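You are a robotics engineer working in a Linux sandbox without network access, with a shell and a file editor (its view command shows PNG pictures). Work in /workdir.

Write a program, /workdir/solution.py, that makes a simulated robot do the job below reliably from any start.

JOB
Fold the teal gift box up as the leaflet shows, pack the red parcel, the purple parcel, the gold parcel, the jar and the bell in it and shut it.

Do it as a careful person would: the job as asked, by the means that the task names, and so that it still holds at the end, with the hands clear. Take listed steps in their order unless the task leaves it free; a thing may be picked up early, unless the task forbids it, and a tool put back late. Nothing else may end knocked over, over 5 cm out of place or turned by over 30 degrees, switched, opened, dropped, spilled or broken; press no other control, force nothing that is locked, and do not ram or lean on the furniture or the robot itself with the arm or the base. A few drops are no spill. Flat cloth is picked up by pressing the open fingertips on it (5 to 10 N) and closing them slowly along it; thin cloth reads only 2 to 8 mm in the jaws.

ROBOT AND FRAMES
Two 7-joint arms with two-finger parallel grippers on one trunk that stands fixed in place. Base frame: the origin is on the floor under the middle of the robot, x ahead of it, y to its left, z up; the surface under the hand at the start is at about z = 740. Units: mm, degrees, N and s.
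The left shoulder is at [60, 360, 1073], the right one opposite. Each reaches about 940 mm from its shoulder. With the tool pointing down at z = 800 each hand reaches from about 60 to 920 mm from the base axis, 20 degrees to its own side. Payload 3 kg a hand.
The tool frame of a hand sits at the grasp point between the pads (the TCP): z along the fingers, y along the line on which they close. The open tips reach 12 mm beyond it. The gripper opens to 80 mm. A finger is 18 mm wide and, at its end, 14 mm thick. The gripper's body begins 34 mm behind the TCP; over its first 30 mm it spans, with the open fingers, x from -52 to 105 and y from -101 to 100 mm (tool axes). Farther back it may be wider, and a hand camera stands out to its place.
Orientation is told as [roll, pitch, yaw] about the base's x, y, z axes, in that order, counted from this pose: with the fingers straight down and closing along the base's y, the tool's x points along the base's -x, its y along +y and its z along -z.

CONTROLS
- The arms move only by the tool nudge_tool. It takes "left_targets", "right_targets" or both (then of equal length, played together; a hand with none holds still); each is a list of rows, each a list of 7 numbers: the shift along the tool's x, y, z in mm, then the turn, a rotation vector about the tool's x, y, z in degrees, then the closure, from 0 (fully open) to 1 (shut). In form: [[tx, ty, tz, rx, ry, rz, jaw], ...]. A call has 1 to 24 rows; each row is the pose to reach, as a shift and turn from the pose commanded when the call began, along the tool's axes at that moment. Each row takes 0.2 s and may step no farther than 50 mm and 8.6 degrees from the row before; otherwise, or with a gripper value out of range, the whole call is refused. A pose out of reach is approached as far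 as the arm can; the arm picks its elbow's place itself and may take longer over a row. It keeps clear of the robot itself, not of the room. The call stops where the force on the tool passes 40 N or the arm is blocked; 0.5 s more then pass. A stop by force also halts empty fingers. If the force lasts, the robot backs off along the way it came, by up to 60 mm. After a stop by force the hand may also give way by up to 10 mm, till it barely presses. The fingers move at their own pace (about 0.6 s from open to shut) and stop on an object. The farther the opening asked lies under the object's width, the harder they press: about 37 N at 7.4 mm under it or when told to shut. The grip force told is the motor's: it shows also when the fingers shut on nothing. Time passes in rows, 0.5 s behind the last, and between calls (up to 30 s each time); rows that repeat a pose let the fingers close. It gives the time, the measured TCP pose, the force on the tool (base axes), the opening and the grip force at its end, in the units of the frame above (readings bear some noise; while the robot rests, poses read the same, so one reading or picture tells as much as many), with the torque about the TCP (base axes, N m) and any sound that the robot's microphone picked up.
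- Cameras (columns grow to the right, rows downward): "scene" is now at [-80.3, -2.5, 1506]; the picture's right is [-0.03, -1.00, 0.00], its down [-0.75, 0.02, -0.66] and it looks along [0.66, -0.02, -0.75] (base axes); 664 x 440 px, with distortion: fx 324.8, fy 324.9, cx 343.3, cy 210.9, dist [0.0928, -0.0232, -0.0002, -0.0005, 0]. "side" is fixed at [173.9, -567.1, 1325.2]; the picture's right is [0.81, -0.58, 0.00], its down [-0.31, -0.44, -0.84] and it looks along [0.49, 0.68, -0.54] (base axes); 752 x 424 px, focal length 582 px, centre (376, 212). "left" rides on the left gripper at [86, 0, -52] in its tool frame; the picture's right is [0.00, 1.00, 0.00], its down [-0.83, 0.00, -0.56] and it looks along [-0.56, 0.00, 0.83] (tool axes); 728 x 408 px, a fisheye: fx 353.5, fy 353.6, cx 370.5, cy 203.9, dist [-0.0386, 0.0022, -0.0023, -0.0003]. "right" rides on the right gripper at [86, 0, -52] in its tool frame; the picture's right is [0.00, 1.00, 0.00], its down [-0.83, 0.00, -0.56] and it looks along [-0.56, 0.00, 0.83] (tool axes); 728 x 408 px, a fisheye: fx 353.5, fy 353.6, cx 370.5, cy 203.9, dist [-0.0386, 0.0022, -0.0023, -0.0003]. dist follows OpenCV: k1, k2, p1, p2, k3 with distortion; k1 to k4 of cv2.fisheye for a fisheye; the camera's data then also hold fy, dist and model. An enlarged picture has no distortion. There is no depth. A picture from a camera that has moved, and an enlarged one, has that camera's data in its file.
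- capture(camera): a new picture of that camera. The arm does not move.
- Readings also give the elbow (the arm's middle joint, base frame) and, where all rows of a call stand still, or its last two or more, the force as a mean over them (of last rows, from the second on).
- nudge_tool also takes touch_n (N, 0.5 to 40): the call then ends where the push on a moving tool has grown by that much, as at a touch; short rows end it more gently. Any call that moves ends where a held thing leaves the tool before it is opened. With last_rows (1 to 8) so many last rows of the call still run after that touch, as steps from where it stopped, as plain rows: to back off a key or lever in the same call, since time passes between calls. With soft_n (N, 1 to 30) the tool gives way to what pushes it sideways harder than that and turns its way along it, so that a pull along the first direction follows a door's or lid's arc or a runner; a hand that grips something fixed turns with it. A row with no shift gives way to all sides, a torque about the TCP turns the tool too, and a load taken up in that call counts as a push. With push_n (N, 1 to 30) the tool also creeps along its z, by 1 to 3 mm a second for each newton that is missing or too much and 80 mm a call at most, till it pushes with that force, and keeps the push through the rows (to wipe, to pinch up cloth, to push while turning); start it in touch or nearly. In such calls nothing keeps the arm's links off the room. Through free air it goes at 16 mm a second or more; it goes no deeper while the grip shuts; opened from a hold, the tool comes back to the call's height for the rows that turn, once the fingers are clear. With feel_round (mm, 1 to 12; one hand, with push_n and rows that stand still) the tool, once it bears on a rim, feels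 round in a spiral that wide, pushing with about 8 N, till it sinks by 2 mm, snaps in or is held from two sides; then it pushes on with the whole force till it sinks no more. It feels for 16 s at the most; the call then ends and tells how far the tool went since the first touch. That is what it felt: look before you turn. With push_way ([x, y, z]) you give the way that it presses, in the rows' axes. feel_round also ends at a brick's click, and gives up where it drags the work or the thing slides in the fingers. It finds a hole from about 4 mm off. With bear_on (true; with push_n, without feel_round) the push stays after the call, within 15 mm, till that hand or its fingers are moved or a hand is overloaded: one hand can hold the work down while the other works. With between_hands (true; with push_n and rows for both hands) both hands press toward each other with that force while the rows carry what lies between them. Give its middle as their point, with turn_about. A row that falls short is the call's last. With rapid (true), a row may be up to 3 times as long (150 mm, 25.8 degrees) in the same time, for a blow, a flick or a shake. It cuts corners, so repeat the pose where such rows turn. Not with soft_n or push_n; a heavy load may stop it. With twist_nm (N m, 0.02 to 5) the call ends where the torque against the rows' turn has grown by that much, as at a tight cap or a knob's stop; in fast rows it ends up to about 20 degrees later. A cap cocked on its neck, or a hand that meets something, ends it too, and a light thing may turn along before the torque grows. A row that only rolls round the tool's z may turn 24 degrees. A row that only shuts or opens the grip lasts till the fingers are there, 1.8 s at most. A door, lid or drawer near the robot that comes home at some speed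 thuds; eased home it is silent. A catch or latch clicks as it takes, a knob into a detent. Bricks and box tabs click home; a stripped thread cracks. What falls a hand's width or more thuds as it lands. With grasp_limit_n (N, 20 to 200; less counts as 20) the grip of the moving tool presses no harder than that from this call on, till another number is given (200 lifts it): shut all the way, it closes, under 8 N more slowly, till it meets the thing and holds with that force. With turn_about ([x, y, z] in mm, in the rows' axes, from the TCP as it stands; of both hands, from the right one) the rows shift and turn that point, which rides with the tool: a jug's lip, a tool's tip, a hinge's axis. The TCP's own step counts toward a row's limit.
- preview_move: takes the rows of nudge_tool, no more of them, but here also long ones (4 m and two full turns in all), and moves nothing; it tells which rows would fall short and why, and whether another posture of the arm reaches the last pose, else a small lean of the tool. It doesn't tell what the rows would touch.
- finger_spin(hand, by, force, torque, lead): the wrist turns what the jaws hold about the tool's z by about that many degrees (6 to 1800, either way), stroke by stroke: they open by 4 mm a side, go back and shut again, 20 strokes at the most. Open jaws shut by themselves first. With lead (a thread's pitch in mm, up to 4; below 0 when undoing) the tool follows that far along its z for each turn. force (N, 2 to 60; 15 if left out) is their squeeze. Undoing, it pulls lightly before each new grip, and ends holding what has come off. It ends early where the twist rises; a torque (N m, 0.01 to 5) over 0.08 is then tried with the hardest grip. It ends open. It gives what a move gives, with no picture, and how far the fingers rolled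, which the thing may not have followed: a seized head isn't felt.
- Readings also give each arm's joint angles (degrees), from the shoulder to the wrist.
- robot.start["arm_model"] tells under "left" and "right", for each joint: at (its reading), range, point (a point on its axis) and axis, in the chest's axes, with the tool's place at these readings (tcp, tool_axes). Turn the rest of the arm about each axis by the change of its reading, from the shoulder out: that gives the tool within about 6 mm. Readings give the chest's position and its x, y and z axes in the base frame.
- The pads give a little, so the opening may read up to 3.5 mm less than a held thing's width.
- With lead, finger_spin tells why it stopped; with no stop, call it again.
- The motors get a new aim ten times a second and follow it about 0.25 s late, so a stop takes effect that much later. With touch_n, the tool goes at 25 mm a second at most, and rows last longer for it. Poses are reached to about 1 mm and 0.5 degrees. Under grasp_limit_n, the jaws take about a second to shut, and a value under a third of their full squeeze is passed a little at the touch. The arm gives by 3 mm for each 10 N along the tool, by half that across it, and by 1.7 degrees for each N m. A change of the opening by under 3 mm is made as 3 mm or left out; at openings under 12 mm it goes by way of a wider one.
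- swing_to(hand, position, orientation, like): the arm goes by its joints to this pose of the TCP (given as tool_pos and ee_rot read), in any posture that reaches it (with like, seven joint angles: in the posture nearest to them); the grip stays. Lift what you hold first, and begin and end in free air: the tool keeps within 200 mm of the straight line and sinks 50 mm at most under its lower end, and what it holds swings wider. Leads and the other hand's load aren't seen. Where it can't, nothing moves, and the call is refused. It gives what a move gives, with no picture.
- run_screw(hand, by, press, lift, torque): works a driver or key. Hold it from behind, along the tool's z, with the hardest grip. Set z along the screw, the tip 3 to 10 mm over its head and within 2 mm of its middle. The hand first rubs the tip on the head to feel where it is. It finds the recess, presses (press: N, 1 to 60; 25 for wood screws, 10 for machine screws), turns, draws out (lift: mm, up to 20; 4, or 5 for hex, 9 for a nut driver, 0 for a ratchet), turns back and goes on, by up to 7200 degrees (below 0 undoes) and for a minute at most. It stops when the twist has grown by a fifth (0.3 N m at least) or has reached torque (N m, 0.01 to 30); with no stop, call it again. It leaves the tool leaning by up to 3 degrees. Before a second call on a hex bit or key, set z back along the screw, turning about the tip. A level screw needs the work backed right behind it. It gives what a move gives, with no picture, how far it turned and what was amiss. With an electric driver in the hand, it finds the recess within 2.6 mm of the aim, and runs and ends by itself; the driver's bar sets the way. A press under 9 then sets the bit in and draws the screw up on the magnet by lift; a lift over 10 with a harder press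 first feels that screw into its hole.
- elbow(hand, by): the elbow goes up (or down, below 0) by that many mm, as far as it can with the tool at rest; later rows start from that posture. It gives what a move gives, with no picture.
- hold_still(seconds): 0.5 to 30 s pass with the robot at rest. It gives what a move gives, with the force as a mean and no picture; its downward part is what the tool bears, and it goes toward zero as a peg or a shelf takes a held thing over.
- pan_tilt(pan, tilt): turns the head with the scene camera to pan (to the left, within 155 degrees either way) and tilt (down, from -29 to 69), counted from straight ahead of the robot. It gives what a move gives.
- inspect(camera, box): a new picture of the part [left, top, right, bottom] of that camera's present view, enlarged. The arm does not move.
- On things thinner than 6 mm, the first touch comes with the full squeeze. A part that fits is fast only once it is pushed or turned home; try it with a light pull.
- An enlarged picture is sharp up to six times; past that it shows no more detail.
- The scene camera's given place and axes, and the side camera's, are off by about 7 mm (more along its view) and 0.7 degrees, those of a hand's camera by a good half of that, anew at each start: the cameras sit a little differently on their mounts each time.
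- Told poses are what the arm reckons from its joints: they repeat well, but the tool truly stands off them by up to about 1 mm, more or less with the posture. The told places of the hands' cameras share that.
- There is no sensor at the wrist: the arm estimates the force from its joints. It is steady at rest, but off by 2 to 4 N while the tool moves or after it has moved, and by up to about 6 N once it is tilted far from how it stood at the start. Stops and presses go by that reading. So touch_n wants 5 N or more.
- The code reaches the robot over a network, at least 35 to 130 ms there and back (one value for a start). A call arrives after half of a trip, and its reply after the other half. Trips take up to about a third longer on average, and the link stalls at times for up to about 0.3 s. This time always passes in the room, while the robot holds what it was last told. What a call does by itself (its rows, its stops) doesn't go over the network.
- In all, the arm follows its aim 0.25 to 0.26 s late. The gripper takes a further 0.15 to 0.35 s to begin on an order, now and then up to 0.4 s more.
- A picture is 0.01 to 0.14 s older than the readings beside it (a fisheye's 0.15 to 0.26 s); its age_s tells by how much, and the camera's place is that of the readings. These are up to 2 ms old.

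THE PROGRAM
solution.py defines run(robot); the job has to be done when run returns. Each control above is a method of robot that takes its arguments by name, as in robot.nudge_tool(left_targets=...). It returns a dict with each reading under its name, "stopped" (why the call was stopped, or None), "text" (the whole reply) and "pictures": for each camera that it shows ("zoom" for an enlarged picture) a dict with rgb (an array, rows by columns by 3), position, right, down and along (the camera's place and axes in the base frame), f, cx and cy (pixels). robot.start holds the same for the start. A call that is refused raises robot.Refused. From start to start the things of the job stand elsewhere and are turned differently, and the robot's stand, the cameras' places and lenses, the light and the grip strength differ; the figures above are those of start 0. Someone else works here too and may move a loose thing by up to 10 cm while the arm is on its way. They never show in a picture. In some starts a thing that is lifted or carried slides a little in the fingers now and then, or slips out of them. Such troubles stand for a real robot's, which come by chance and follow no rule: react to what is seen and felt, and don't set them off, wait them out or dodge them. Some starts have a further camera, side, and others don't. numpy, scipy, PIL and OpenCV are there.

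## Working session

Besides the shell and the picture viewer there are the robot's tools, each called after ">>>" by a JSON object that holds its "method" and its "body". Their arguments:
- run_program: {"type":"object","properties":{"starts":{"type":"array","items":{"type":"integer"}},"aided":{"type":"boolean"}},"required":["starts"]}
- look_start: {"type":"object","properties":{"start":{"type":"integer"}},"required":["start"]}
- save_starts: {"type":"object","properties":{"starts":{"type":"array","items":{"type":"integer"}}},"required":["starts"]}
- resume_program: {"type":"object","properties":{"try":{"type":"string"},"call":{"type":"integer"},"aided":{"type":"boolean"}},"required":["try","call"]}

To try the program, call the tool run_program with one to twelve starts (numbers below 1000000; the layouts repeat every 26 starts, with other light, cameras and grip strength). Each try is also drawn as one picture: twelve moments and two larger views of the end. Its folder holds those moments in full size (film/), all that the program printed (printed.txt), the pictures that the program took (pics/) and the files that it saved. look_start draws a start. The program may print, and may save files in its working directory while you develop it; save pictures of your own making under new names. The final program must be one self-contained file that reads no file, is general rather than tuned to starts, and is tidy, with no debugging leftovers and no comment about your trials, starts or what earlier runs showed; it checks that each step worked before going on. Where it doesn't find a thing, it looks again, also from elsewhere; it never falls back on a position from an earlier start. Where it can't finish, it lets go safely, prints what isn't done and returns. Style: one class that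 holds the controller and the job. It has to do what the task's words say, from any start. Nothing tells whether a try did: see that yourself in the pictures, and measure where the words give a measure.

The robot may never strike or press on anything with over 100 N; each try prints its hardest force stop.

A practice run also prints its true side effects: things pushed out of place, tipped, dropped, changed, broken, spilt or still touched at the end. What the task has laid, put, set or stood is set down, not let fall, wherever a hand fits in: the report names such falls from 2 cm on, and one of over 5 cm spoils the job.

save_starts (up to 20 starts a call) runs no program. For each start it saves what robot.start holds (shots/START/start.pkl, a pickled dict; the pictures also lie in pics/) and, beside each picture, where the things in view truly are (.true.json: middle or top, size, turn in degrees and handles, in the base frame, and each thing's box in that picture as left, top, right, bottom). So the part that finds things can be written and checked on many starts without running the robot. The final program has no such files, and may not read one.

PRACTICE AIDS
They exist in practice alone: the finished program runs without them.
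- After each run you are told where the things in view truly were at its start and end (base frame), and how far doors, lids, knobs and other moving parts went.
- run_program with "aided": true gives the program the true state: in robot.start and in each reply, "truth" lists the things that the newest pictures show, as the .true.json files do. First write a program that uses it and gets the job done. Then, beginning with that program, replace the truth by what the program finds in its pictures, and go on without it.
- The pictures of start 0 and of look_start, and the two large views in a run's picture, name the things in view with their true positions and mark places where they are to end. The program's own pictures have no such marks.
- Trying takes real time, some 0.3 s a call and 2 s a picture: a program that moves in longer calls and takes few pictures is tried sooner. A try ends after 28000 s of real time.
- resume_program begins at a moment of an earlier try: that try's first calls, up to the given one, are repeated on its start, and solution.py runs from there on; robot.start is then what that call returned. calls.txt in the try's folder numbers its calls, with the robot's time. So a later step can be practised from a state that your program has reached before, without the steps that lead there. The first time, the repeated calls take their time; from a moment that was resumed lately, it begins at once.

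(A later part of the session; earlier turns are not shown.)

```bash
cd /workdir && cat src/g_sides.py src/h_front.py src/i_lid.py
```

```text
    # ------------------------------------------------------------------ the sides

    def rock(self, hand, side):
        """Give a flat side its first bend: squeeze it from edge to base and tip the hand."""
        def pose(height, span, tip, opening=None):
            return self.at(vec(side * (SIDE_U - 10), 0, height), turn(V, -side * tip) @ tool(90 * hand),
                           opening or span, -side * U, span / 2 + PAD)

        def tip_height(reach):
            position, axes, _ = self.measured(hand)
            return position[2] + TIP * axes[2, 2] + reach * abs(axes[2, 1]) - TABLE

        self.go(hand, pose(30, 51, -2))
        self.confirm()
        self.go(hand, *[pose(height, 51, -2) for height in (12, 7, 5, 3.5, 2, 0, -2)])
        touch = tip_height(51 / 2 + PAD)
        check(1 < touch < 6.5, 'the fingers do not rest on the blank')
        pressed = touch - 24 / np.clip(self.reading(hand, 'wrist_force')[2] / (touch + 2), 1.8, 3)
        self.go(hand, *[pose(touch + 0.3, span, -2, order)
                        for span, order in ((51, 51), (47.5, 44), (44, 44))])
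        self.go(hand, pose(pressed, 44, -2), pose(pressed, 44, -2, 40.8), step=4)
        order = 40.8
        while self.squeeze(hand) < 14 and order > 35:
            order -= 3.2
            self.go(hand, pose(pressed, 44, -2, order))
        check(self.squeeze(hand) > 7, "the side's edge is not between the fingers")
        self.floor[hand] = tip_height(-self.opening(hand) / 2)
        self.go(hand, pose(pressed, self.opening(hand) + 1, 31, order), swing=2.5)
        span, held = self.opening(hand), self.squeeze(hand) > 3
        self.wait(2)
        self.go(hand, pose(touch, span, 31, order), pose(touch + 2, span + 4, 31, 54),
                pose(touch + 2, 54, 31), pose(touch + 8, 54, 0))
        self.shift_box(-8 * side)
        check(held, "the side's edge has slipped off the finger")

    def prise(self, hand, side):
        """Pinch a slightly bent side by its edge and turn it up."""
        ahead = max(self.angle[f'{HAND[side]} side'] - 17, 0)

        def pose(out, height, tip, span, opening, share=1.0, reach=0.5):
            bend = turn(V, -side * ahead * share)
            return self.at(side * SIDE_U * U + bend @ vec(side * out, 0, height),
                           bend @ turn(V, -side * tip) @ tool(90 * hand), opening, side * U, span * reach)

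        low = self.floor[hand] + 2.2
        self.go(hand, pose(58, low + 30, -10, 54, 54))
        self.confirm()
        self.go(hand, pose(58, low + 10, -10, 54, 54), pose(56, low + 5, -10, 44, 28),
                *[pose(out, low + up, -10, 28, 28)
                  for out, up in ((54, 2), (51, 0.5), (47, 0), (43, 0), (40, 0))])
        self.go(hand, *[pose(40, low, -10, span, 0) for span in (26, 23, 22, 20)])
        self.go(hand, *[pose(out, low + up, tip, span, 0, 1 - up / 30) for out, up, tip, span in (
            (40, 4, -10, 16), (40, 9, -10, 13), (40, 15, -10, 10), (38, 21, -8, 8), (36, 26, -4, 6),
            (33, 30, 0, 6))], holding=True)
        check(self.opening(hand) > 1, 'the side has slipped out')
        tip = np.clip((self.opening(hand) - 2.6) * 11, 0, 40)
        self.go(hand, pose(18, 41, tip, 5, 0, 0), step=4, swing=4, holding=True)
        self.wait(1)
        self.go(hand, pose(16, 42, tip, 0, 64, 0), pose(20, 44, tip / 2, 0, 64, 0),
                pose(22, 46, 0, 0, 64, 0))
        self.shift_box(18 * side)
        self.angle[f'{HAND[side]} side'] = 58

    def hover_side(self, hand, side):
        """Bring a hand over a side; tells the side's angle."""
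        name = f'{HAND[side]} side'
        self.hover({hand: self.at(vec(side * 135, 0, 105), tool(90 * hand), 54)},
                   {name: (0, max(self.angle[name] + 10, 72))}, SWIVEL)
        return self.angle[name]

    def lift_side(self, side):
        """Bend a side up far enough to be held; the first one is bent where the blank lies."""
        self.settle(FOLDING)
        hand, _ = self.handiest([(side, side * SIDE_U), (-side, side * SIDE_U)], self.place)
        rocked = False
        for _ in range(6):
            angle = self.hover_side(hand, side)
            if angle > 38:
                return
            if angle > (9 if rocked else 17):
                rocked = False
                self.attempt(self.prise, hand, side)
            else:
                rocked = self.attempt(self.rock, hand, side)
        check(False, f'the {HAND[side]} side does not come up')

    def hold_down(self, hand, u, v, opening=50, depth=7):
        """Press the blank on the table with both fingertips."""
        def pose(height):
            return self.at(vec(u, v, height), tool(90 + 90 * hand, -10), opening, hand * U, 8)

        self.go(hand, pose(100), pose(55))
        self.confirm()
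        self.go(hand, *map(pose, (25, 9, 5, 3, 3 - depth / 2, 3 - depth)))
        sunk = self.measured(hand)[0][2] - self.aim[hand][0][2]
        check(3 < sunk < 14, 'the hand does not rest on the base')
        self.confirm()

    def sideways(self, side, v):
        """Tool axes for work on a side; close to the shoulder the fingers point back at it."""
        return turn(U, np.clip(self.stretch(side, side * 105, v, self.place) - 315, -55, 0) / 2.5) @ tool(90)

    def push_side(self, side, top, dwell):
        """Push a raised side over with the back of the shut fingers, so that it stays upright."""
        def pose(angle, out=0):
            bite = 2 + max(angle - 135, 0) / 10 - out
            length = SIDE_HEIGHT - 9 * (angle >= 90)
            across = length * cos(angle) + 1.5 * sin(angle) - bite * sin(max(angle, 90))
            height = 1.5 + length * sin(angle) - 1.5 * cos(angle) + bite * cos(max(angle, 90))
            point = vec(side * (SIDE_U + across), -20 + 60 * axes[1, 2], height - 9 * (angle < 90))
            return self.at(point, axes, 0, -side * U, 13 if angle < 90 else 10)

        axes = self.sideways(side, -100)
        start, end = min(self.angle[f'{HAND[side]} side'], 84), min(top, 136)
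        self.go(side, raised(pose(start, 16), 70), pose(start, 16), pose(start, 5),
                *map(pose, np.linspace(start, end, int(end - start) // 8 + 2)))
        if top > 141:
            self.go(side, *map(pose, np.linspace(141, top, 4)))
        self.wait(dwell)
        self.go(side, *[pose(angle) for angle in (140, 120, 102) if angle < top], pose(92, 3),
                pose(90, 14), raised(pose(90, 14), 70))
        self.angle[f'{HAND[side]} side'] = 90

    def fold_ear(self, side, end, top=160):
        """Sweep an ear round with one finger and squeeze it against the side with the other."""
        def pose(angle, opening, out=0, wall=87):
            outward = vec(side * sin(wall), 0, -cos(wall))
            along = end * V * cos(angle) - outward * sin(angle)
            normal = outward * cos(angle) + end * V * sin(angle)
            length = 43 if angle < 90 else 34 + max(angle - 120, 0) / 8
            u, v, _ = (vec(side * (SIDE_U + 32 * cos(wall) + 10 * (angle < 90)), end * (EAR_V + 9), 0)
                       + length * along + (1.5 + out) * normal)
            return self.at(vec(u, v, 24), self.sideways(side, end * 123), opening, -side * U, opening / 2)

        self.go(side, raised(pose(-60, 56, 9), 70), pose(-60, 56, 9),
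                *[pose(angle, 56) for angle in (-48, -36, -24, -12, 0, 12, 25, 40, 55, 70, 85, 100, 115)])
        self.go(side, pose(125, 42, wall=88), pose(135, 42, wall=88), pose(145, 28, wall=89),
                pose(top - 5, 28, wall=90), pose(top, 3.2 - 38 * sin(top) / cos(top), wall=90))
        self.wait(1.5)
        self.go(side, pose(145, 40, wall=88), pose(130, 56), pose(115, 56), pose(100, 56, 2),
                pose(91, 56, 8), raised(pose(91, 56, 8), 60))
        self.angle[f'{HAND[side]} {END[end]} ear'] = 89

    def fold_side(self, side):
        """Stand one side up and turn its ears in, while the other hand holds the blank down."""
        wall = f'{HAND[side]} side'
        ears = {end: f'{HAND[side]} {END[end]} ear' for end in (-side, side)}

        def hover():
            creases = {wall: (25, 100)}
            if self.angle[wall] > 70:
                creases.update(dict.fromkeys(ears.values(), (-60, 100)))
            self.hover({side: self.at(vec(side * 175, 10, 120), tool(90), 0),
                        -side: self.at(vec(-side * 75, 10, 110), tool(90 - 90 * side, -10), 50)},
                       creases, SWIVEL)

        if self.angle[wall] < 38:
            self.lift_side(side)
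        self.settle(FOLDING)
        hover()
        check(self.angle[wall] > 36, f'the {wall} lies too flat')
        self.hold_down(-side, -side * 55, 10)
        if self.angle[wall] < 80 and all(self.angle[ear] < 45 for ear in ears.values()):
            self.push_side(side, 158, 8)
        for end, ear in ears.items():
            if self.angle[ear] < 83:
                self.fold_ear(side, end)
        self.push_side(side, 108, 0.5)
        self.rise(-side, 110)
        hover()
        check(self.angle[wall] > 82 and all(self.angle[ear] > 82 for ear in ears.values()),
              f'the {wall} or one of its ears has sprung back')

    # ------------------------------------------------------------------ the front wall

    def raise_front(self):
        """Hook a pad's upper ledge under the strip that overhangs the table and swing it up."""
        axes = turn(U, 22) @ tool(180, -14)

        def ledge(v, height, up=18):
            return self.at(vec(30, v, height), axes, 80, -V, 40, up)

        def pose(angle, out=0):
            length, up = (87, 18) if angle < 68 else (70, 0)
            return ledge(FRONT_V - length * cos(angle) - (1.5 + out) * sin(angle),
                         1.5 + length * sin(angle) - (1.5 + out) * cos(angle), up)

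        self.go(1, ledge(-186, 110), ledge(-186, 20), ledge(-186, -4), ledge(-174, -4), ledge(-162, -4))
        self.go(1, *[pose(angle) for angle in (3, 8, 15, 23, 31, 39, 48, 57, 66, 75, 84, 92, 96, 96)])
        self.go(1, pose(84), pose(70), pose(58), pose(48), pose(45, 8), raised(pose(45, 8), 10),
                ledge(-170, 90), ledge(-185, 125))
        self.angle['front wall'] = 44

    def roll_front(self):
        """Push the front wall up against the ears and the rest of the strip over them."""
        def way(angle):
            return vec(0, -cos(angle), sin(angle))

        def pose(wall, curl, length, tip, back, out=0):
            top = min(90, max(curl / 2, curl - 12))
            point = (vec(30, FRONT_V, 1.5) + 45 * way(wall) + 7 * way(wall + top)
                     + length * way(wall + curl) + (1.5 + out) * way(wall + curl - 90))
            return self.at(point, turn(U, tip) @ tool(180, -14), 37, V, 37 / 2 + back)

        def curled(curl):
            length, tip = (np.interp(curl, (46, 70, 80, 100, 112, 124, 135), values) for values in (
                (35, 36, 27, 27, 28, 31, 36), (5, 12, 16, 16, 12, 6, 0)))
            return pose(90, curl, length, tip, 10 * (curl < 75), -3)

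        start = self.angle['front wall'] + 1
        bent = np.clip(self.angle['wall top'] + self.angle['inner wall'], 0, 92)
        self.go(1, raised(pose(start, bent, 34, 5, 10, 28), 55), pose(start, bent, 34, 5, 10, 28),
                pose(start, bent, 34, 5, 10, 5),
                *[pose(wall, bent + 8, 34, 5, 10) for wall in np.linspace(min(start + 10, 90), 90, 5)])
        self.go(1, *[curled(curl) for curl in (22, 34, 46, 58, 70, 80, 90, 100) if curl > bent + 7])
        self.angle.update({'front wall': 50, 'wall top': 55, 'inner wall': 5})
        curl = 106
        for _ in range(14):
            self.go(1, curled(curl), step=8)
            force = self.reading(1, 'wrist_force')[2]
            if force > 12:
                self.go(1, *[curled(94)] * 4)
            elif curl == 135:
                self.angle.update({'front wall': 89, 'wall top': 90, 'inner wall': 50})
                return
            curl = min(curl + 6 * (force < 24), 135)
        check(False, 'the strip is jammed on an ear')

    def lock_front(self):
        """Squeeze the inner wall against the front wall and press its tabs into their slots."""
        def pose(span, height, opening, tip=0):
            return self.at(vec(30, FRONT_V - 1.5 + span / 2, height), turn(U, tip) @ tool(180), opening)

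        self.go(1, pose(37, 21, 37), pose(33, 17, 30), pose(30, 13, 30), pose(30, 10, 30))
        self.go(1, pose(27, 11, 23), pose(24, 11, 23), pose(23, 11, 23))
        self.go(1, pose(20, 12, 0), pose(17, 12, 0), pose(15, 12, 0), pose(13, 12, 0))
        for cycles in (10, 4, 4):
            for tip in (12, -12) * cycles:
                if self.opening(1) < 9.7:
                    break
                self.go(1, pose(self.opening(1), 14, 0, tip), swing=6)
            self.go(1, pose(10, 12, 6.5), pose(10, 12, 6.5), swing=6)
            for height in (2, -1):
                if self.clicks < 2:
                    self.go(1, pose(10, height, 6.5), step=2)
            if self.clicks >= 2:
                break
            self.go(1, pose(10, 12, 6.5), pose(10, 14, 0, 12), pose(10, 14, 0, -12), swing=6)
        self.go(1, pose(10, 11, 6.5), pose(10, 12, 30), pose(10, 12, 30), pose(10, 90, 30))
        self.angle.update({'front wall': 89.5, 'wall top': 84, 'inner wall': 96})
        check(self.clicks, 'the tabs have not clicked')

    def fold_front(self):
        """Roll the front strip over the ears, while the left hand holds the back of the base."""
        creases = {'front wall': (0, 92)}
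        if self.angle['wall top']:
            creases.update({'wall top': (0, 100), 'inner wall': (0, 100)})
        self.settle(FOLDING)
        self.hover({1: self.at(vec(90, -150, 130), tool(180, -14), 80),
                    -1: self.at(vec(-80, 60, 110), tool(0, -10), 80)}, creases, SWIVEL)
        self.hold_down(-1, -55, 82, 80, 8)
        if self.angle['front wall'] < 30:
            self.raise_front()
            self.look({'front wall': (0, 60)})
            check(self.angle['front wall'] > 30, 'the front wall has not come up')
        self.roll_front()
        self.rise(-1, 100)
        self.go(-1, self.at(vec(-220, 60, 130), tool(0), 80))
        self.lock_front()

    # ------------------------------------------------------------------ the lid

    @staticmethod
    def lid_frame(wall, slope=None):
        """The lid's hinge, the way along the lid and its inner normal, for a back wall's angle."""
        slope = wall if slope is None else slope
        along = vec(0, cos(slope), sin(slope))
        return (vec(0, BACK_V, 1.5) + (LID_V - BACK_V) * vec(0, cos(wall), sin(wall)), along,
                np.cross(U, along))

    def pinch(self, crease, flat, normal, aside, lean, angle, opening, out):
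        """The hand astride a panel that is folded by an angle, leant along the panel's crease."""
        way = flat * cos(angle) + normal * sin(angle)
        z, x = -way * cos(lean) - aside * sin(lean), way * sin(lean) - aside * cos(lean)
        return self.at(crease + out * way, np.c_[x, np.cross(z, x), z], opening)

    def at_flap(self, wall, angle, opening, out=19):
        hinge, along, normal = self.lid_frame(wall)
        return self.pinch(hinge + (FLAP_V - LID_V) * along - 80 * U, along, normal, -U, 55,
                          angle, opening, out)

    def at_wing(self, side, wall, angle, opening, out=17):
        hinge, along, normal = self.lid_frame(wall)
        return self.pinch(hinge + 81 * along + side * WING_U * U, side * U, normal, along, 24,
                          angle, opening, out)

    def tipped(self, waypoint, angle):
        """A waypoint carried along as the tray is tipped, lifted a little and drawn into reach."""
        pivot, box, _ = self.at(vec(0, FRONT_V - 1.5, 0), np.eye(3), 0, up=TIP)
        tip = box @ turn(U, angle) @ box.T
        shift = vec(min(500 - self.place[0], 0) * angle / 42, 0, 1.5 * min(angle, 14))
        return pivot + tip @ (waypoint[0] - pivot) + shift, tip @ waypoint[1], waypoint[2]

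    def raise_back(self):
        """Tip the tray so that the flap can be pinched, and lift the lid by it as the tray sinks."""
        wall, flap = self.angle['back wall'], self.angle['flap']
        tips = np.linspace(0, max(42 - wall, 0), 11)
        try:
            self.go(1, *[self.tipped(self.at_front(1, 12, 0), tip) for tip in tips], holding=True)
            self.go(-1, *[self.tipped(self.at_flap(wall, flap, opening, out), tips[-1]) for opening, out
                          in ((80, 75), (80, 19), (0, 19), (0, 19), (0, 19))])
            check(1.2 < self.opening(-1) < 6, 'the flap is not in the grip')
        except RuntimeError:
            self.back_off(-1)
            if self.opening(1) > 7:
                self.go(1, self.at_front(1, 14, 0), self.at_front(1, 11, 0), step=10, swing=4)
            raise
        self.move({1: [self.tipped(self.at_front(1, 12 - (tip == 0), 0), tip) for tip in tips[::-1]],
                   -1: [self.tipped(self.at_flap(angle, flap, 0), tip)
                        for angle, tip in zip(np.linspace(wall, 62, 11), tips[::-1])]})
        self.angle['back wall'] = 40
        self.sweep(-1, lambda angle: self.at_flap(angle, flap, 0), 62, 94, 3)
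        self.sweep(-1, lambda angle: self.at_flap(angle, flap, 0), 94, 59)

    def sweep(self, hand, pose, start, end, dwell=0):
        """Carry a pinched panel through an arc, and let the crease set there."""
        angles = np.linspace(start, end, int(abs(end - start) / 7.3) + 2)
        self.go(hand, *[pose(angle) for angle in angles[1:]], holding=True)
        check(self.opening(hand) > 1, 'the card has slipped out')
        if dwell:
            self.wait(dwell)

    def fold_wing(self, side, rest):
        """Pinch a wing, fold it over and bring it back to where it stays."""
        def pose(angle, opening=0, out=17):
            return self.at_wing(side, 49, angle, opening, out)

        start = self.angle[f'{HAND[side]} wing']
        self.go(side, raised(pose(start, 70, 90), 40), pose(start, 70, 55), pose(start, 70), *[pose(start)] * 3)
        check(1.2 < self.opening(side) < 6, 'the wing is not in the grip')
        self.angle[f'{HAND[side]} wing'] = 52
        self.sweep(side, pose, start, 94, 3)
        self.sweep(side, pose, 94, rest)

    def fold_lid(self):
        """Bend the back wall up and fold the flap and both wings; one hand always holds the lid."""
        folds = dict.fromkeys(('flap', 'left wing', 'right wing'), (0, 76))
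        self.settle(LIDDING)
        if self.angle['back wall']:
            self.hover({1: self.at_front(1, 110, 30)}, {'back wall': (0, 60), **folds})
        self.go(-1, self.at(vec(-250, min(150, 650 - self.place[0]), 240), tool(150), 80))
        self.set_elbow(-1)
        self.take_tray(1, 12)
        self.raise_back()
        flap, self.angle['flap'] = self.angle['flap'], 60
        self.sweep(-1, lambda angle: self.at_flap(59, angle, 0), flap, 108, 3)
        self.sweep(-1, lambda angle: self.at_flap(59, angle, 0), 108, 62)
        self.sweep(-1, lambda wall: self.at_flap(wall, 62, 0), 59, 49)
        self.go(1, *[self.at_front(1, height, 40) for height in (11, 11, 85)],
                self.at(vec(220, 0, 170), tool(150, -20), 70))
        self.set_elbow(1)
        self.fold_wing(1, 53)
        self.go(-1, self.at_flap(49, 62, 30), self.at_flap(49, 62, 30), self.at_flap(49, 62, 30, 60),
                self.at(vec(-230, 150, 250), tool(60), 70))
        self.set_elbow(-1)
        self.fold_wing(-1, 78)
        self.go(-1, *[self.at_wing(-1, 49, 78, 50, out) for out in (17, 17, 60)],
                self.at(vec(-250, 100, 270), tool(20), 70))
        self.go(1, *[self.at_wing(1, 45, 53, opening, out)
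                     for opening, out in ((0, 17), (30, 17), (30, 17), (30, 70))])
        self.hover({1: self.at(vec(150, -40, 170), tool(140), 60)}, {'back wall': (20, 60), **folds})
        check(min(self.angle[name] for name in folds) > 35, 'the flap or a wing has not stayed folded')
```

```bash
cd /workdir && cat src/j_pack.py src/k_shut.py src/z_run.py; cat dev.py; cat q f
```

```text
    # ------------------------------------------------------------------ packing

    def region(self, centre=(0, 0), radius=np.inf):
        """The part of the table where a present may be, within a radius of a point."""
        return ((GRID[..., 0] > self.edge) & (GRID[..., 1] > self.table_end + 10)
                & (self.clearance(GRID, [*BOX, *PRESENTS]) > 10)
                & (np.linalg.norm(GRID[..., :2] - centre, axis=-1) < radius))

    def search_presents(self):
        """Note where the presents that are still to be packed show in a new overview."""
        self.overview = self.take('scene')
        for name in PRESENTS:
            if name not in self.packed:
                self.see_present(name, self.overview, self.region())

    def see_present(self, name, view, region):
        """Look for a present in a part of the table; tells how far it is from its noted place."""
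        place = self.search_present(name, view, region)
        if place is None:
            return np.inf
        noted = self.things.get(name, [place])[0]
        self.note_present(name, place)
        swing = abs((place[2] - noted[2] + 90) % 180 - 90) * ('parcel' in name)
        return np.hypot(np.linalg.norm(place[:2] - noted[:2]), swing)

    def note_box(self):
        """Note the open box and what it holds among the things that stand on the table."""
        def spot(u, v, yaw=0):
            return vec(*self.at(vec(u, v, 0), DOWN, 0)[0][:2], self.place[2] + yaw)

        for name, (middle, half) in BOX.items():
            self.things[name] = spot(*middle), vec(*half), 0
        for name, middle in self.packed.items():
            self.note_present(name, spot(*middle, 90))

    def seek(self, name):
        """Make sure that a present has a noted place; if need be, scan the table with a hand."""
        for y in (-100, 100, 300):
            if name not in self.things:
                hand = 1 if y < 200 else -1
                self.go(hand, *[(self.reachable(hand, vec(self.edge + 200, y, TABLE + 300)),
                                 tool(0, 15), 80)] * 2)
                self.see_present(name, self.take(HAND[hand]), self.region())
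                self.park(hand)
        check(name in self.things, f'the {name} is not found')

    def hover_present(self, hand, name):
        """Bring a hand over a present and measure it from there."""
        self.rise(hand, 150)
        for height in (150, 150, 260, 150):
            noted = self.things[name][0][:2]
            over = self.reachable(hand, vec(*noted, TABLE + height))
            self.go(hand, *[(over, tool(self.grasp_yaws(hand, name)[0]), 80)] * 2)
            off = self.see_present(name, self.take(HAND[hand]), self.region(noted, height + 20))
            if off < 30 and height < 200:
                return
        del self.things[name]
        check(False, f'the {name} is not where it was seen')

    def grasp_yaws(self, hand, name):
        """The yaws at which a hand can take a present, the handiest first."""
        place = self.things[name][0]
        way = place[:2] - SHOULDER[hand]
        handy = np.degrees(np.arctan2(way[1], way[0])) + 10 * hand
        if 'parcel' in name:
            return [handy + (place[2] - handy + 90) % 180 - 90]
        return [handy + hand * offset for offset in (30, 50, 10, 70, -10, 90, -30, -50, -70)]

    @staticmethod
    def hand_points(position, axes, opening):
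        fingers = [(x, side * (opening / 2 + out), z) for x in (-9, 0, 9) for side in (-1, 1)
                   for out, z in ((0, TIP), (7, TIP), (14.5, TIP), (16, -6), (26, -23))]
        return np.r_[fingers, HAND_BODY] @ axes.T + position

    def plan_grasp(self, hand, name):
        """The grasp that keeps best clear of other things, and its shift from the present's middle.

        At the end of its reach the hand leans outward and takes a parcel by its nearer end.
        """
        place = self.things[name][0]
        width, height, _ = PRESENTS[name][2]

        def grasp(yaw, shift, slack):
            point = vec(*place[:2], TABLE + height) + shift * vec(cos(yaw), sin(yaw), 0)
            way = np.r_[point[:2] - SHOULDER[hand], 0]
            lean = max(np.linalg.norm(way) - VERTICAL_REACH, 0) / 2.9
            axes = turn(unit(np.cross(way, Z)), min(lean, 26)) @ tool(yaw)
            waypoint = point - TIP * axes[:, 2], axes, width + slack
            room = self.clearance(self.hand_points(*waypoint), [name]).min()
            return min(room, 8) + slack / 5 - abs(shift) / 6 - lean / 2, waypoint, shift

        shifts = (0, -15, 15, -32) if 'parcel' in name else (0,)
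        return max((grasp(yaw, shift, slack) for yaw in self.grasp_yaws(hand, name)
                    for shift in shifts for slack in (22, 16, 10)), key=lambda plan: plan[0])[1:]

    def check_hold(self, hand, name):
        check(abs(self.opening(hand) - PRESENTS[name][2][0] + 1) < 4 and self.squeeze(hand) > 2.5,
              f'the {name} is not in the grip')

    def pick(self, hand, name, grasp):
        """Close gently on a present and lift it over the height of the box's walls."""
        width, height, gentle = PRESENTS[name][2]
        noted = self.things[name][0]
        self.go(hand, raised(grasp, 70), *[raised(grasp, 52 - height)] * 2)
        check(self.see_present(name, self.take(HAND[hand]), self.region(noted[:2], 60)) < 9,
              f'the {name} has been moved')
        self.note_present(name, noted)
        check(self.lower(hand, grasp) < 6, f'a finger has met something beside the {name}')
        held = *grasp[:2], gentle
        self.go(hand, *[(*grasp[:2], width + 6)] * 2)
        self.go(hand, held, held, held)
        self.check_hold(hand, name)
        self.go(hand, raised(held, 6), raised(held, 25), raised(held, CARRY), holding=True)
        self.check_hold(hand, name)

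    def set_aside(self, hand, name, shift):
        """Set a held present on a free spot where the right hand can take it from straight above."""
        position, axes, gentle = self.aim[hand]
        width, height, _ = PRESENTS[name][2]
        spots = GRID[::2, ::2].reshape(-1, 3)
        right, own = (np.linalg.norm(spots[:, :2] - SHOULDER[side], axis=1) for side in (1, hand))
        spots = spots[(right > 370) & (np.maximum(right, own) < 750) & (spots[:, 0] > self.edge + 70)
                      & (spots[:, 1] > self.table_end + 70) & (spots[:, 1] < self.place[1] - 190)]
        check(len(spots), f'there is no room for the {name}')
        room = np.minimum(self.clearance(spots, [name]), 95)
        spot = spots[(10 * room - np.linalg.norm(spots - position, axis=1)).argmax()]
        yaw = self.tilt_and_yaw(hand, axes)[2]
        held = (spot + height * Z + shift * vec(cos(yaw), sin(yaw), 0) - TIP * axes[:, 2], axes, gentle)
        self.go(hand, raised(held, CARRY), raised(held, 18), step=25, holding=True)
        self.lower(hand, held)
        loose = *self.aim[hand][:2], width + 16
        self.go(hand, loose, loose, loose, raised(loose, 90))
        self.note_present(name, vec(*spot[:2], yaw))

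    def put(self, name, shift):
        """Set the held present down in the box; a parcel first pushes its neighbours along.

        Tells whether the box was in its place and the present found room.
        """
        _, _, (width, height, gentle), (down, push, u, v) = PRESENTS[name]
        axes = tool(90 if 'parcel' in name else 180)

        def pose(u, up, opening=gentle, v=v + shift):
            return self.at(vec(u, v, height + 3 + up), axes, opening)

        while self.stretch(1, down, v, self.place) > VERTICAL_REACH + 5 and down < 0:
            down = push = u = down + 4
        if name == 'purple parcel':
            down = max(down, self.packed['red parcel'][0] + 68)
        self.go(1, pose(230, CARRY - 3, v=-10), pose(max(down, 40), CARRY - 3, v=-10), holding=True)
        if self.look() > 25:
            return False
        self.go(1, pose(down, CARRY - 3, v=-10), pose(down, CARRY - 9), holding=True)
        if self.look() > 9:
            return False
        over = self.lower(1, pose(down, 3))
        if over > 13:
            self.go(1, pose(down, CARRY - 3), holding=True)
            return False
        height += over + 3 * (over > 1)
        self.go(1, pose(down, 3), pose(push, 3), step=6, holding=True)
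        self.go(1, pose(u, 3), pose(u, 0), pose(u, -0.5), step=12, holding=True)
        self.check_hold(1, name)
        free = u - 1.5 * np.sign(u) * (abs(u) > 50)
        self.go(1, *[pose(free, up, width + 5) for up in (0, 0, 0, 20, 70)])
        for other, (other_u, other_v) in self.packed.items():
            if 'parcel' in name and other_u < down:
                self.packed[other] = min(other_u, push - 50 * (1 + ('red' in other and 'gold' in name))), other_v
        self.packed[name] = u, v
        return True

    def pack(self, name):
        """Take one present from wherever it lies to its place in the box."""
        self.seek(name)
        for _ in range(3):
            reach = np.linalg.norm(self.things[name][0][:2] - SHOULDER[1])
            beside = self.things[name][0][1] > self.place[1]
            hand = 1 if 310 < reach < (VERTICAL_REACH if beside else 950) else -1
            if hand < 0:
                self.park(1)
            self.hover_present(hand, name)
            grasp, shift = self.plan_grasp(hand, name)
            self.pick(hand, name, grasp)
            if hand > 0 and grasp[1][2, 2] < -cos(2):
                break
            self.set_aside(hand, name, shift)
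            if hand < 0:
                self.park(-1)
        else:
            check(False, f'the {name} stays out of reach')
        position, axes, gentle = self.aim[1]
        u, v, _ = (position - vec(*self.place[:2], 0)) @ turn(Z, self.place[2])
        if u < 255 and v > 80:
            self.go(1, (self.at(vec(255, v, 0), DOWN, 0)[0] * (1, 1, 0) + position * Z, axes, gentle), holding=True)
        if not self.put(name, shift):
            self.note_box()
            self.set_aside(1, name, shift)
            check(False, f'the {name} has found no room in the box')
        self.note_box()
        inside = self.see_present(name, self.take('right'), self.region(self.things[name][0][:2], 40))
        self.go(1, self.at(vec(230, -10, 130), tool(120), 60))
        if inside > 25:
            del self.packed[name]
            check(False, f'the {name} is not seen in its place')

    def pack_presents(self):
        self.settle(PACKING)
        self.note_box()
        for name in PRESENTS:
            if name not in self.packed:
                self.pack(name)

    # ------------------------------------------------------------------ shutting

    def at_corner(self, side, slope, wing, out=0, lift=0):
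        """A wing's free edge on the outer pad, with the other fingertip on the lid."""
        pitch = min(25, 170 - slope)
        hinge, along, normal = self.lid_frame(90, slope)
        deep = WING_WIDTH * sin(wing) - 1.5 * cos(wing)
        ledge = 9 * cos(pitch) + 9 * sin(pitch) - 3
        roll = np.degrees(np.arctan2(ledge, 80) + np.arcsin((deep + 1.5) / np.hypot(ledge, 80)))
        edge = WING_U + WING_WIDTH * cos(wing) + 1.5 * sin(wing) + out
        return self.at(hinge + 98 * along + side * edge * U + (deep - lift) * normal,
                       turn(along, -side * roll) @ turn(U, slope - 180 + pitch) @ tool(90),
                       80, side * U, 40, 9)

    def tip_lid(self):
        """Push the lid over with the left hand; the right is a stop in front of the tray."""
        def stop(out, height=30):
            return self.at(vec(-50, FRONT_V - 1.5 - out, height), turn(U, 22) @ tool(90), 80, V, 8.5)

        def push(slope, out=0):
            hinge, along, normal = self.lid_frame(min(slope, 90), slope)
            point = hinge + np.interp(slope, (40, 75, 100), (146, 134, 127)) * along - 1.5 * normal
            return self.at(point + vec(-75, out, 0), turn(U, (70 - slope) / 3.5) @ tool(90), 0, -V, 9)

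        start = min(self.angle['back wall'] + self.angle['lid'], 120)
        gap = 12 + self.angle['lid'] / 2
        self.go(1, stop(25, 100), stop(15))
        self.go(-1, raised(push(start, gap), 75), push(start, gap))
        self.confirm()
        self.move({1: [stop(1)], -1: [push(start, 4)]}, step=8)
        self.angle.update({'back wall': 70, 'lid': 30})
        self.go(-1, *map(push, np.linspace(start, 130, int((130 - start) / 6) + 2)))
        self.go(1, stop(12), stop(35, 45), self.at(vec(230, -110, 100), tool(100), 80),
                *[self.at(vec(240, 40, 160), tool(90), 80)] * 2)
        away = raised(push(129, 10), 10), raised(push(129, 15), 50)
        self.angle.update({'back wall': 90, 'lid': 40})
        self.look({'lid': (25, 55)})
        check(self.angle['lid'] > 32, 'the lid has not come over')
        self.go(1, *[self.at_corner(1, 129, 52, out, lift) for out, lift in CORNER_APPROACH])
        self.go(-1, *away, self.at(vec(-200, 70, 220), tool(60), 80))
        self.set_elbow(-1)
        self.go(-1, *[self.at_corner(-1, 129, 52, out, lift) for out, lift in CORNER_APPROACH])

    def enter_wings(self):
        """Press both wings in and lower the lid till they stand between the sides."""
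        def both(*poses):
            self.move({side: [self.at_corner(side, *pose) for pose in poses] for side in HAND})

        both((129, 52, 0), (129, 58, -1), (129, 66, -1.5), (129, 74, -2), (129, 82, -2), (130, 89, -2))
        both(*[(slope, 89, -2) for slope in range(133, 149, 3)], (148, 89, 4), (148, 89, 13),
             (150, 89, 24), (154, 89, 24), (157, 89, 24))
        self.go(1, self.at_corner(1, 156, 89, 24, 10), *[self.at_corner(1, 156, 89, 50, 60)] * 2)
        self.angle.update({'lid': 66, 'left wing': 87, 'right wing': 87})

    def tuck_flap(self):
        """Bend the flap in behind the front wall and press the lid home."""
        def stop(out, height=42):
            lean = np.interp(self.stretch(-1, 15, 85, self.place), (630, 680), (-37, -28))
            return self.at(vec(15, BACK_V + 1.5 + out, height), turn(U, lean) @ tool(-90), 80, -V, 8.5)

        def tuck(slope, flap, bite=0, lift=0, roll=11):
            hinge, along, _ = self.lid_frame(90, slope)
            point = hinge + (FLAP_V - LID_V) * along + vec(
                25, 26 * cos(flap) + 1.5 * sin(flap) + bite, 26 * sin(flap) - 1.5 * cos(flap) + lift)
            return self.at(point, turn(U, roll) @ tool(180, -6), 50, -V, 25)

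        def home(roll, height):
            return self.at(vec(25, FRONT_V, height), turn(U, roll) @ tool(180, -6), 80, -V, 40)

        def aside(waypoint):
            return (waypoint[0] - 110 * turn(Z, self.place[2]) @ U, *waypoint[1:])

        def pressed(*poses):
            self.move({-1: [stop(-0.6 * pose[2]) for pose in poses], 1: [tuck(*pose) for pose in poses]})

        leave = self.at_corner(-1, 156, 89, 24, 10), self.at_corner(-1, 156, 89, 60, 60)
        self.look({'lid': (55, 75)})
        self.go(1, self.at(vec(150, -40, 180), tool(150), 50))
        self.set_elbow(1)
        self.go(1, *[
            tuck(157, 217, bite, lift, 6) for bite, lift in ((-8, 70), (-8, 25), (-7, 6), (-6, 0))])
        self.go(-1, *leave, self.at(vec(-190, 130, 140), tool(0, -10), 80))
        self.set_elbow(-1, SWIVEL)
        self.go(-1, aside(stop(15, 70)), stop(12, 50), stop(1))
        pressed((157, 217, 0, 0, 7), (157, 226, 1, 0, 8), (157, 235, 2, 0, 9), (157, 245, 3, 0, 10),
                (157.5, 255, 4), (158, 262, 5), (159, 268, 5))
        pressed((162, 268, 5), (164, 268, 5), (166, 268, 4.5), (167.5, 268, 4))
        self.move({-1: [stop(-2)] * 3, 1: [(*tuck(167.5, 268, 4)[:2], 80)] * 3})
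        self.go(-1, stop(8), aside(stop(12, 80)), self.at(vec(-220, 60, 150), tool(-10), 80))
        self.go(1, *[home(9 - 4 * step, 51 + step) for step in range(5)])
        self.wait(3)
        self.go(1, home(-7, 60), home(-5, 70), home(0, 110), self.at(vec(170, -110, 130), tool(140), 80))
        self.angle.update({'back wall': 88, 'lid': 92, 'flap': 88})

    def lid_is_shut(self):
        """Measure the lid, starting from each of the ways in which it may stand."""
        self.hover({1: self.at(vec(150, -130, 140), tool(130), 80),
                    -1: self.at(vec(-190, 100, 280), tool(60), 80)})
        place, views, fits = self.place, self.views(), []
        for wall, lid, flap, wing in ((40, 0, 60, 52), (70, 45, 60, 52), (88, 80, 88, 88)):
            self.place = place
            self.angle = {**self.angle, 'back wall': wall, 'lid': lid, 'flap': flap,
                          'left wing': wing, 'right wing': wing}
            self.match_box(views, {'back wall': (wall - 20, min(wall + 20, 94)), 'lid': (lid - 20, lid + 20)})
            fits.append((sum(self.support.values()), self.place, self.angle))
        _, self.place, self.angle = max(fits, key=lambda fit: fit[0])
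        return self.angle['back wall'] + self.angle['lid'] > 174

    def shut(self):
        if self.angle['lid'] < 10:
            self.settle(SHUTTING)
        if not self.lid_is_shut():
            self.tip_lid()
            self.enter_wings()
            self.tuck_flap()
            check(self.lid_is_shut(), 'the lid stands open')

    # ------------------------------------------------------------------ the job

    def prepare(self):
        self.calibrate()
        self.survey()

    def run(self):
        steps = [('find the blank', 4, self.prepare),
                 ('raise the left side', 3, self.lift_side, -1),
                 ('raise the right side', 3, self.lift_side, 1),
                 ('fold the right side and its ears', 4, self.fold_side, 1),
                 ('fold the left side and its ears', 4, self.fold_side, -1),
                 ('fold and lock the front wall', 4, self.fold_front),
                 ('fold the back wall, flap and wings', 4, self.fold_lid),
                 ('pack the presents', 12, self.pack_presents),
                 ('shut the box', 4, self.shut)]
        while steps and any(self.attempt(*steps[0][2:]) for _ in range(steps[0][1])):
            steps.pop(0)
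        self.attempt(self.park, *HAND)
        print('Not done: ' + '; '.join(step[0] for step in steps) if steps else 'Done.')


def run(robot):
    GiftBoxJob(robot).run()
"""Dev wrapper round final.py: logs (log.txt = steps, full.txt = calls), state pickles for resuming."""
import sys, pickle, inspect, time, traceback, re, os
sys.path.insert(0,'/workdir')
import final
from final import *
np.set_printoptions(precision=0,suppress=True,linewidth=250)
def w(f,*a):
    with open(f,'a') as h: print(*a,file=h)
def log(*a): w('log.txt',*a); w('full.txt',*a)
SKIP={'nudge','move','go','wait','rise','take','views','call','<lambda>','<genexpr>','<listcomp>','attempt','insist','both','pressed','sweep','run','main','resume','start'}
def where():
    f=sys._getframe(2); out=[]
    while f and len(out)<1:
        if f.f_code.co_filename.endswith('final.py') and f.f_code.co_name not in SKIP: out.append(f'{f.f_code.co_name}:{f.f_lineno}')
        f=f.f_back
    return out[0] if out else '-'
SHORT={'right side':'RS','left side':'LS','right front ear':'RF','right back ear':'RB','left front ear':'LF','left back ear':'LB','front wall':'FW','wall top':'WT','inner wall':'IW','back wall':'BW','lid':'LID','right lid wing':'RW','left lid wing':'LW','lid flap':'FL','right wing':'RW','left wing':'LW','flap':'FL'}
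def I(a): return '('+' '.join(f'{x:.0f}' for x in a)+')'
class Proxy:
    def __init__(s,robot,n=0):
        s.r=robot; s.n=n; s.start=robot.start; s.Refused=robot.Refused; s.truth={}; s.t=robot.start.get('time_s',0); s.job=None; s.note(robot.start); s.fresh=[]
    def note(s,r):
        s.fresh=[]
        for t in r.get('truth') or []:
            k=t['name'].replace('teal gift box ',''); s.truth[k]=t; s.fresh.append(k)
        s.t=r.get('time_s',s.t)
    def __getattr__(s,name):
        def call(**k):
            s.n+=1; tag=where()
            try: r=getattr(s.r,name)(**k)
            except s.Refused as e: log(f'#{s.n} {tag} REFUSED {e}'); raise
            s.note(r)
            with open('trace.pkl','ab') as f: pickle.dump((s.n,tag,name,k,{a:b for a,b in r.items() if a not in('pictures',)}),f)
            if 'left_tool_pos' in r and name not in('capture','inspect'):
                o=f'#{s.n} t{s.t:.0f} {tag}'
                for h in('left','right'):
                    if k.get(h+'_targets') or k.get('hand')==h or name=='hold_still':
                        p=np.array(r[h+'_tool_pos']); j=s.job; q=(p-vec(*j.place[:2],740))@turn(Z,j.place[2])
                        o+=f" {h[0].upper()}{I(q)} F{I(np.array(r[h+'_wrist_force'])@turn(Z,j.place[2]))} w{r[h+'_gripper_width']:.1f} g{r[h+'_grip_force']:.0f} q{I(r[h+'_joint angles'])}"
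                m=re.search(r'heard[^\n]*',r['text']); o+=' '+m.group() if m else ''
                o+=' '+s.angles()
                w('full.txt',o)
                m=re.search(r'[^\n.;]*short by[^\n]*',r['text'])
                if r['stopped'] or m: log(f"  #{s.n} {tag} STOP {(r['stopped'] or m.group())[:140]}")
            return r
        return call
    def angles(s): return ' '.join(f"{SHORT[k]}{s.truth[k]['now']:.0f}" for k in s.fresh if k in SHORT and 'now' in s.truth[k])
class Dev(GiftBoxJob):
    def __init__(s,robot,n=0):
        p=Proxy(robot,n); p.job=s; p.start={'arm_model':{'left':0,'right':0},**p.start}; super().__init__(p)
    def err(s):
        b=s.robot.truth.get('teal gift box')
        if not b: return ''
        d=(s.place[:2]-b['centre'][:2])@turn(Z,s.place[2])[:2,:2]
        return f"err({d[0]:.1f} {d[1]:.1f} {(s.place[2]-b['yaw']+180)%360-180:.1f})"
    def match_box(s,views,creases):
        t=time.process_time(); share=super().match_box(views,creases); s.share=share; s.cpu=time.process_time()-t
        return share
    def look(s,creases=None):
        before=s.place; n=s.robot.n+1
        w('looks.txt',n); pickle.dump((s.place,s.angle,s.mount,creases,dict(s.robot.truth)),open(f'look_{n}.pkl','wb'))
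        try: return super().look(creases)
        finally:
            T={SHORT[k]:t['now'] for k,t in s.robot.truth.items() if k in SHORT and 'now' in t}
            log(f"  #{n} {'conf' if sys._getframe(1).f_code.co_name=='confirm' else 'look'} {I(s.place)} d{I((s.place-before)@turn(Z,s.place[2]))} sh{s.share:.2f} {s.err()} "+' '.join(f"{SHORT[k]}{s.angle[k]:.0f}/{T.get(SHORT[k],np.nan):.0f}" for k in creases or {}))
    def take(s,camera,points=None):
        v=super().take(camera,points); pickle.dump({k:x for k,x in v.items() if k not in('rgb','teal')},open(f'view_{s.robot.n}.pkl','wb')); w('views.txt',s.robot.n); return v
    def see_present(s,name,view,region):
        off=super().see_present(name,view,region); t=s.robot.truth.get(name); place=s.things[name][0] if off<1e9 else None
        w('full.txt',f'  #{s.robot.n} see {name} {view["camera"]} off{off:.0f}',f"{I(place)} err {I(place[:2]-t['centre'][:2])} {(place[2]-t.get('yaw',0)+90)%180-90:.0f}" if t and place is not None else ''); return off
    def lid_is_shut(s):
        r=super().lid_is_shut(); T={SHORT[k]:t['now'] for k,t in s.robot.truth.items() if k in SHORT and 'now' in t}
        log(f"  #{s.robot.n} shut? {r} BW{s.angle['back wall']:.0f}/{T.get('BW',np.nan):.0f} LID{s.angle['lid']:.0f}/{T.get('LID',np.nan):.0f} FL/{T.get('FL',np.nan):.0f}"); return r
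    def best_place(s,zone,**a):
        p=super().best_place(zone,**a); log(f'  {"stay" if p is s.place else "place"} {I(p)} margin {s.zone_margin(zone,[p])[0]:.0f} edge {s.edge:.0f}'); return p
    def attempt(s,step,*a):
        d={k:v for k,v in s.__dict__.items() if k not in('robot','overview')}; d['state']={k:v for k,v in s.state.items() if k!='pictures'}
        d['overview']=s.overview and {k:(v if k not in('rgb','teal') else None) for k,v in s.overview.items()}
        pickle.dump(d,open(f'state_{s.robot.n}.pkl','wb'))
        args=' '.join(str(x) if np.isscalar(x) else I(x) for x in a); log(f'#{s.robot.n} t{s.robot.t:.0f} {step.__name__} {args}')
        return super().attempt(step,*a)
final.print=lambda *a:log('!!',*a)
def guarded(f):
    try: f()
    except Exception: log(traceback.format_exc()[-900:]); print('EXCEPTION',traceback.format_exc()[-300:])
def start(robot,main=None):
    s=Dev(robot); guarded(lambda:main(s) if main else s.run()); log(f'end #{s.robot.n} t{s.robot.t:.0f}')
def resume(robot,folder,n,main):
    s=Dev(robot,n); d=pickle.load(open(f'/workdir/runs/{folder}/state_{n}.pkl','rb')); s.__dict__.update(d); s.state={**d['state'],**robot.start}
    if s.overview: s.overview['rgb']=np.zeros((440,664,3),np.uint8)
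    guarded(lambda:main(s)); log(f'end #{s.robot.n} t{s.robot.t:.0f}')
#!/bin/bash
# logs of all starts of the last run: ./q [width] [grep pattern]
n=$(ls /workdir/runs | tail -1 | cut -d_ -f1); date +%T
for d in /workdir/runs/${n}_*; do echo "== $(basename $d)"; grep -E "${2:-.}" $d/log.txt 2>/dev/null | sed 's/  */ /g; s/\.0\([],]\)/\1/g' | cut -c1-${1:-220}; tail -3 $d/printed.txt | cut -c1-200; done
#!/bin/bash
# ./f run_start from to [keep joints]: per-call log
d=$(ls -d /workdir/runs/$(printf %03d ${1%_*})_start${1#*_}); awk -v a=$2 -v b=$3 '{n=substr($1,2)+0} /^ *#/ && n>=a && n<=b' $d/full.txt | { if [ -z "$4" ]; then sed 's/ q([^)]*)//g'; else cat; fi; } | sed 's/  */ /g; s/stopped in //; s/; the commanded.*//' | cut -c1-${W:-130}
```

```bash
cd /workdir && for s in 9 10 38; do echo == $s; grep -n -A14 -m1 ' shut $' runs/076_start$s/log.txt | cut -c1-150; done; W=170 ./f 76_9 492 516
```

```text
== 9
86:#478 t699 shut 
87-  #480 look (519 152 -90) d(0 -2 0) sh0.59 err(-0.6 -0.3 -0.3) 
88-  stay (519 152 -90) margin 77 edge 414
89-  #485 look (520 152 -90) d(-0 1 0) sh0.02 err(-0.7 0.5 0.1) 
90-  #494 shut? False BW38/39 LID2/0 FL/59
91-  #497 conf (520 153 -90) d(-1 0 -0) sh0.03 err(-1.8 0.7 -0.3) 
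92-  #507 look (518 151 -90) d(1 -1 -0) sh0.27 err(0.4 -2.0 -0.0) LID39/50
93-  #515 enter_wings:1453 STOP stopped in row 6 (left hand): the force on the tool passed its limit at 43 N (the readings are from after the stop); t
94-!! shut: stopped in row 6 (left hand): the force on the tool passed its limit at 43 N (the readings are from after the stop); the commanded pose is
95-#517 t744 shut 
96-  #519 look (516 160 -94) d(-10 -3 -4) sh0.04 err(1.5 33.8 3.4) 
97-!! shut: the box is not seen well
98-#526 t750 shut 
99-  #529 look (513 161 -97) d(-0 -3 -3) sh0.03 err(-0.6 30.9 0.4) 
100-!! shut: the box is not seen well
== 10
86:#514 t759 shut 
87-  #517 look (494 167 -90) d(-0 1 0) sh0.90 err(-1.1 0.0 -0.4) 
88-  stay (494 167 -90) margin 108 edge 413
89-  #521 look (494 167 -90) d(-0 -0 0) sh0.45 err(-1.3 -0.0 -0.1) 
90-  #527 shut? False BW40/40 LID1/0 FL/59
91-  #530 conf (494 167 -90) d(0 0 0) sh0.04 err(-0.9 0.1 0.1) 
92-  #540 look (495 168 -90) d(-0 1 0) sh0.35 err(-1.6 1.0 0.3) LID38/49
93-  #548 enter_wings:1453 STOP stopped in row 5 (left hand): the force on the tool passed its limit at 40 N (the readings are from after the stop); t
94-!! shut: stopped in row 5 (left hand): the force on the tool passed its limit at 40 N (the readings are from after the stop); the commanded pose is
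95-#550 t805 shut 
96-  #552 look (494 183 -94) d(-16 -2 -4) sh0.04 err(-0.6 32.1 -0.1) 
97-!! shut: the box is not seen well
98-#559 t812 shut 
99-  #562 look (494 183 -94) d(0 0 -0) sh0.03 err(-0.7 32.1 -0.4) 
100-!! shut: the box is not seen well
== 38
99:#575 t872 shut 
100-  #577 look (518 262 -90) d(0 -1 -0) sh0.40 err(-1.2 -0.7 -0.3) 
101-  stay (518 262 -90) margin 106 edge 413
102-  #583 look (519 262 -90) d(0 1 0) sh0.02 err(-1.0 0.5 0.1) 
103-  #592 shut? False BW37/38 LID4/0 FL/60
104-  #595 conf (519 262 -90) d(0 -0 0) sh0.05 err(-0.7 0.3 0.3) 
105-  #605 look (521 262 -90) d(0 2 0) sh0.28 err(-1.9 1.9 0.4) LID38/51
106-  #613 enter_wings:1453 STOP stopped in row 6 (left hand): the force on the tool passed its limit at 45 N (the readings are from after the stop); 
107-!! shut: stopped in row 6 (left hand): the force on the tool passed its limit at 45 N (the readings are from after the stop); the commanded pose i
108-#615 t922 shut 
109-  #617 look (511 277 -94) d(-14 -11 -4) sh0.02 err(-1.6 13.7 0.4) 
110-!! shut: the box is not seen well
111-#624 t929 shut 
112-  #626 look (511 277 -95) d(0 0 -1) sh0.02 err(-1.7 13.9 -0.7) 
113-!! shut: the box is not seen well
 #494 shut? False BW38/39 LID2/0 FL/59
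#495 t715 tip_lid:1430 R(-50 -103 38) F(1 1 1) w79.6 g0 LF90 FW89 WT81 IW98 LS91 RF90 LB89 RS92 BW39
#496 t717 tip_lid:1431 L(-75 240 138) F(2 1 0) w0.0 g28 LF90 FW89 WT81 IW98 FL59 LW52 LS91 LID0 RF90
 #497 conf (520 153 -90) d(-1 0 -0) sh0.03 err(-1.8 0.7 -0.3) 
#504 t719 tip_lid:1433 L(-75 232 137) F(2 1 0) w0.0 g28 R(-50 -89 38) F(0 2 1) w79.6 g0 LF90 WT81 FW89 IW98 FL59 LW52 LS91 LID0 RF90
#505 t723 tip_lid:1435 L(-75 5 154) F(1 -1 4) w0.0 g28 LF90 WT81 FW89 IW98 FL59 LW52 LID61 LS91 RF90
#506 t727 tip_lid:1436 R(240 41 172) F(0 3 -1) w79.6 g0 LW52 FL59 LID50 LS91 RW52 LB89 WT81 LF90 IW98
 #507 look (518 151 -90) d(1 -1 -0) sh0.27 err(0.4 -2.0 -0.0) LID39/50
#511 t730 tip_lid:1442 R(110 8 121) F(1 3 -0) w79.6 g0 RW52 LW52 FL59 RS92 LID49 RB89 RF90 LS91 LB89
#512 t732 tip_lid:1443 L(-200 70 232) F(2 0 0) w80.1 g0 RW52 RS92 LID49 RB89 FL59 RF90 WT81 BW84 IW98
#513 t735 tip_lid:1445 L(-110 7 120) F(1 1 0) w80.1 g0 LW52 RW52 LS91 RS92 LID48 LB89 RB89 FL59 LF90
#514 t737 enter_wings:1452 L(-88 4 117) F(-10 1 5) w80.1 g0 R(88 4 118) F(10 1 3) w80.1 g1 LW84 RW98 LID49 FL59 LS92 RS92 LB89 RB89 LF90
#515 t738 enter_wings:1453 L(-90 -3 114) F(0 0 -2) w80.1 g0 R(90 1 118) F(2 1 2) w79.7 g0 LW83 RW103 LID46 LS91 LB89 FL59 RS92 RB89 LF90
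 #515 enter_wings:1453 STOP row 6 (left hand): the force on the tool passed its limit at 43 N (the readings are from after the stop)
#516 t741 back_off:606 L(-111 4 229) F(1 -0 -2) w80.1 g0 RW86 LID44 RS92 RB89 FL58 LW52 RF90 BW79 WT81
```

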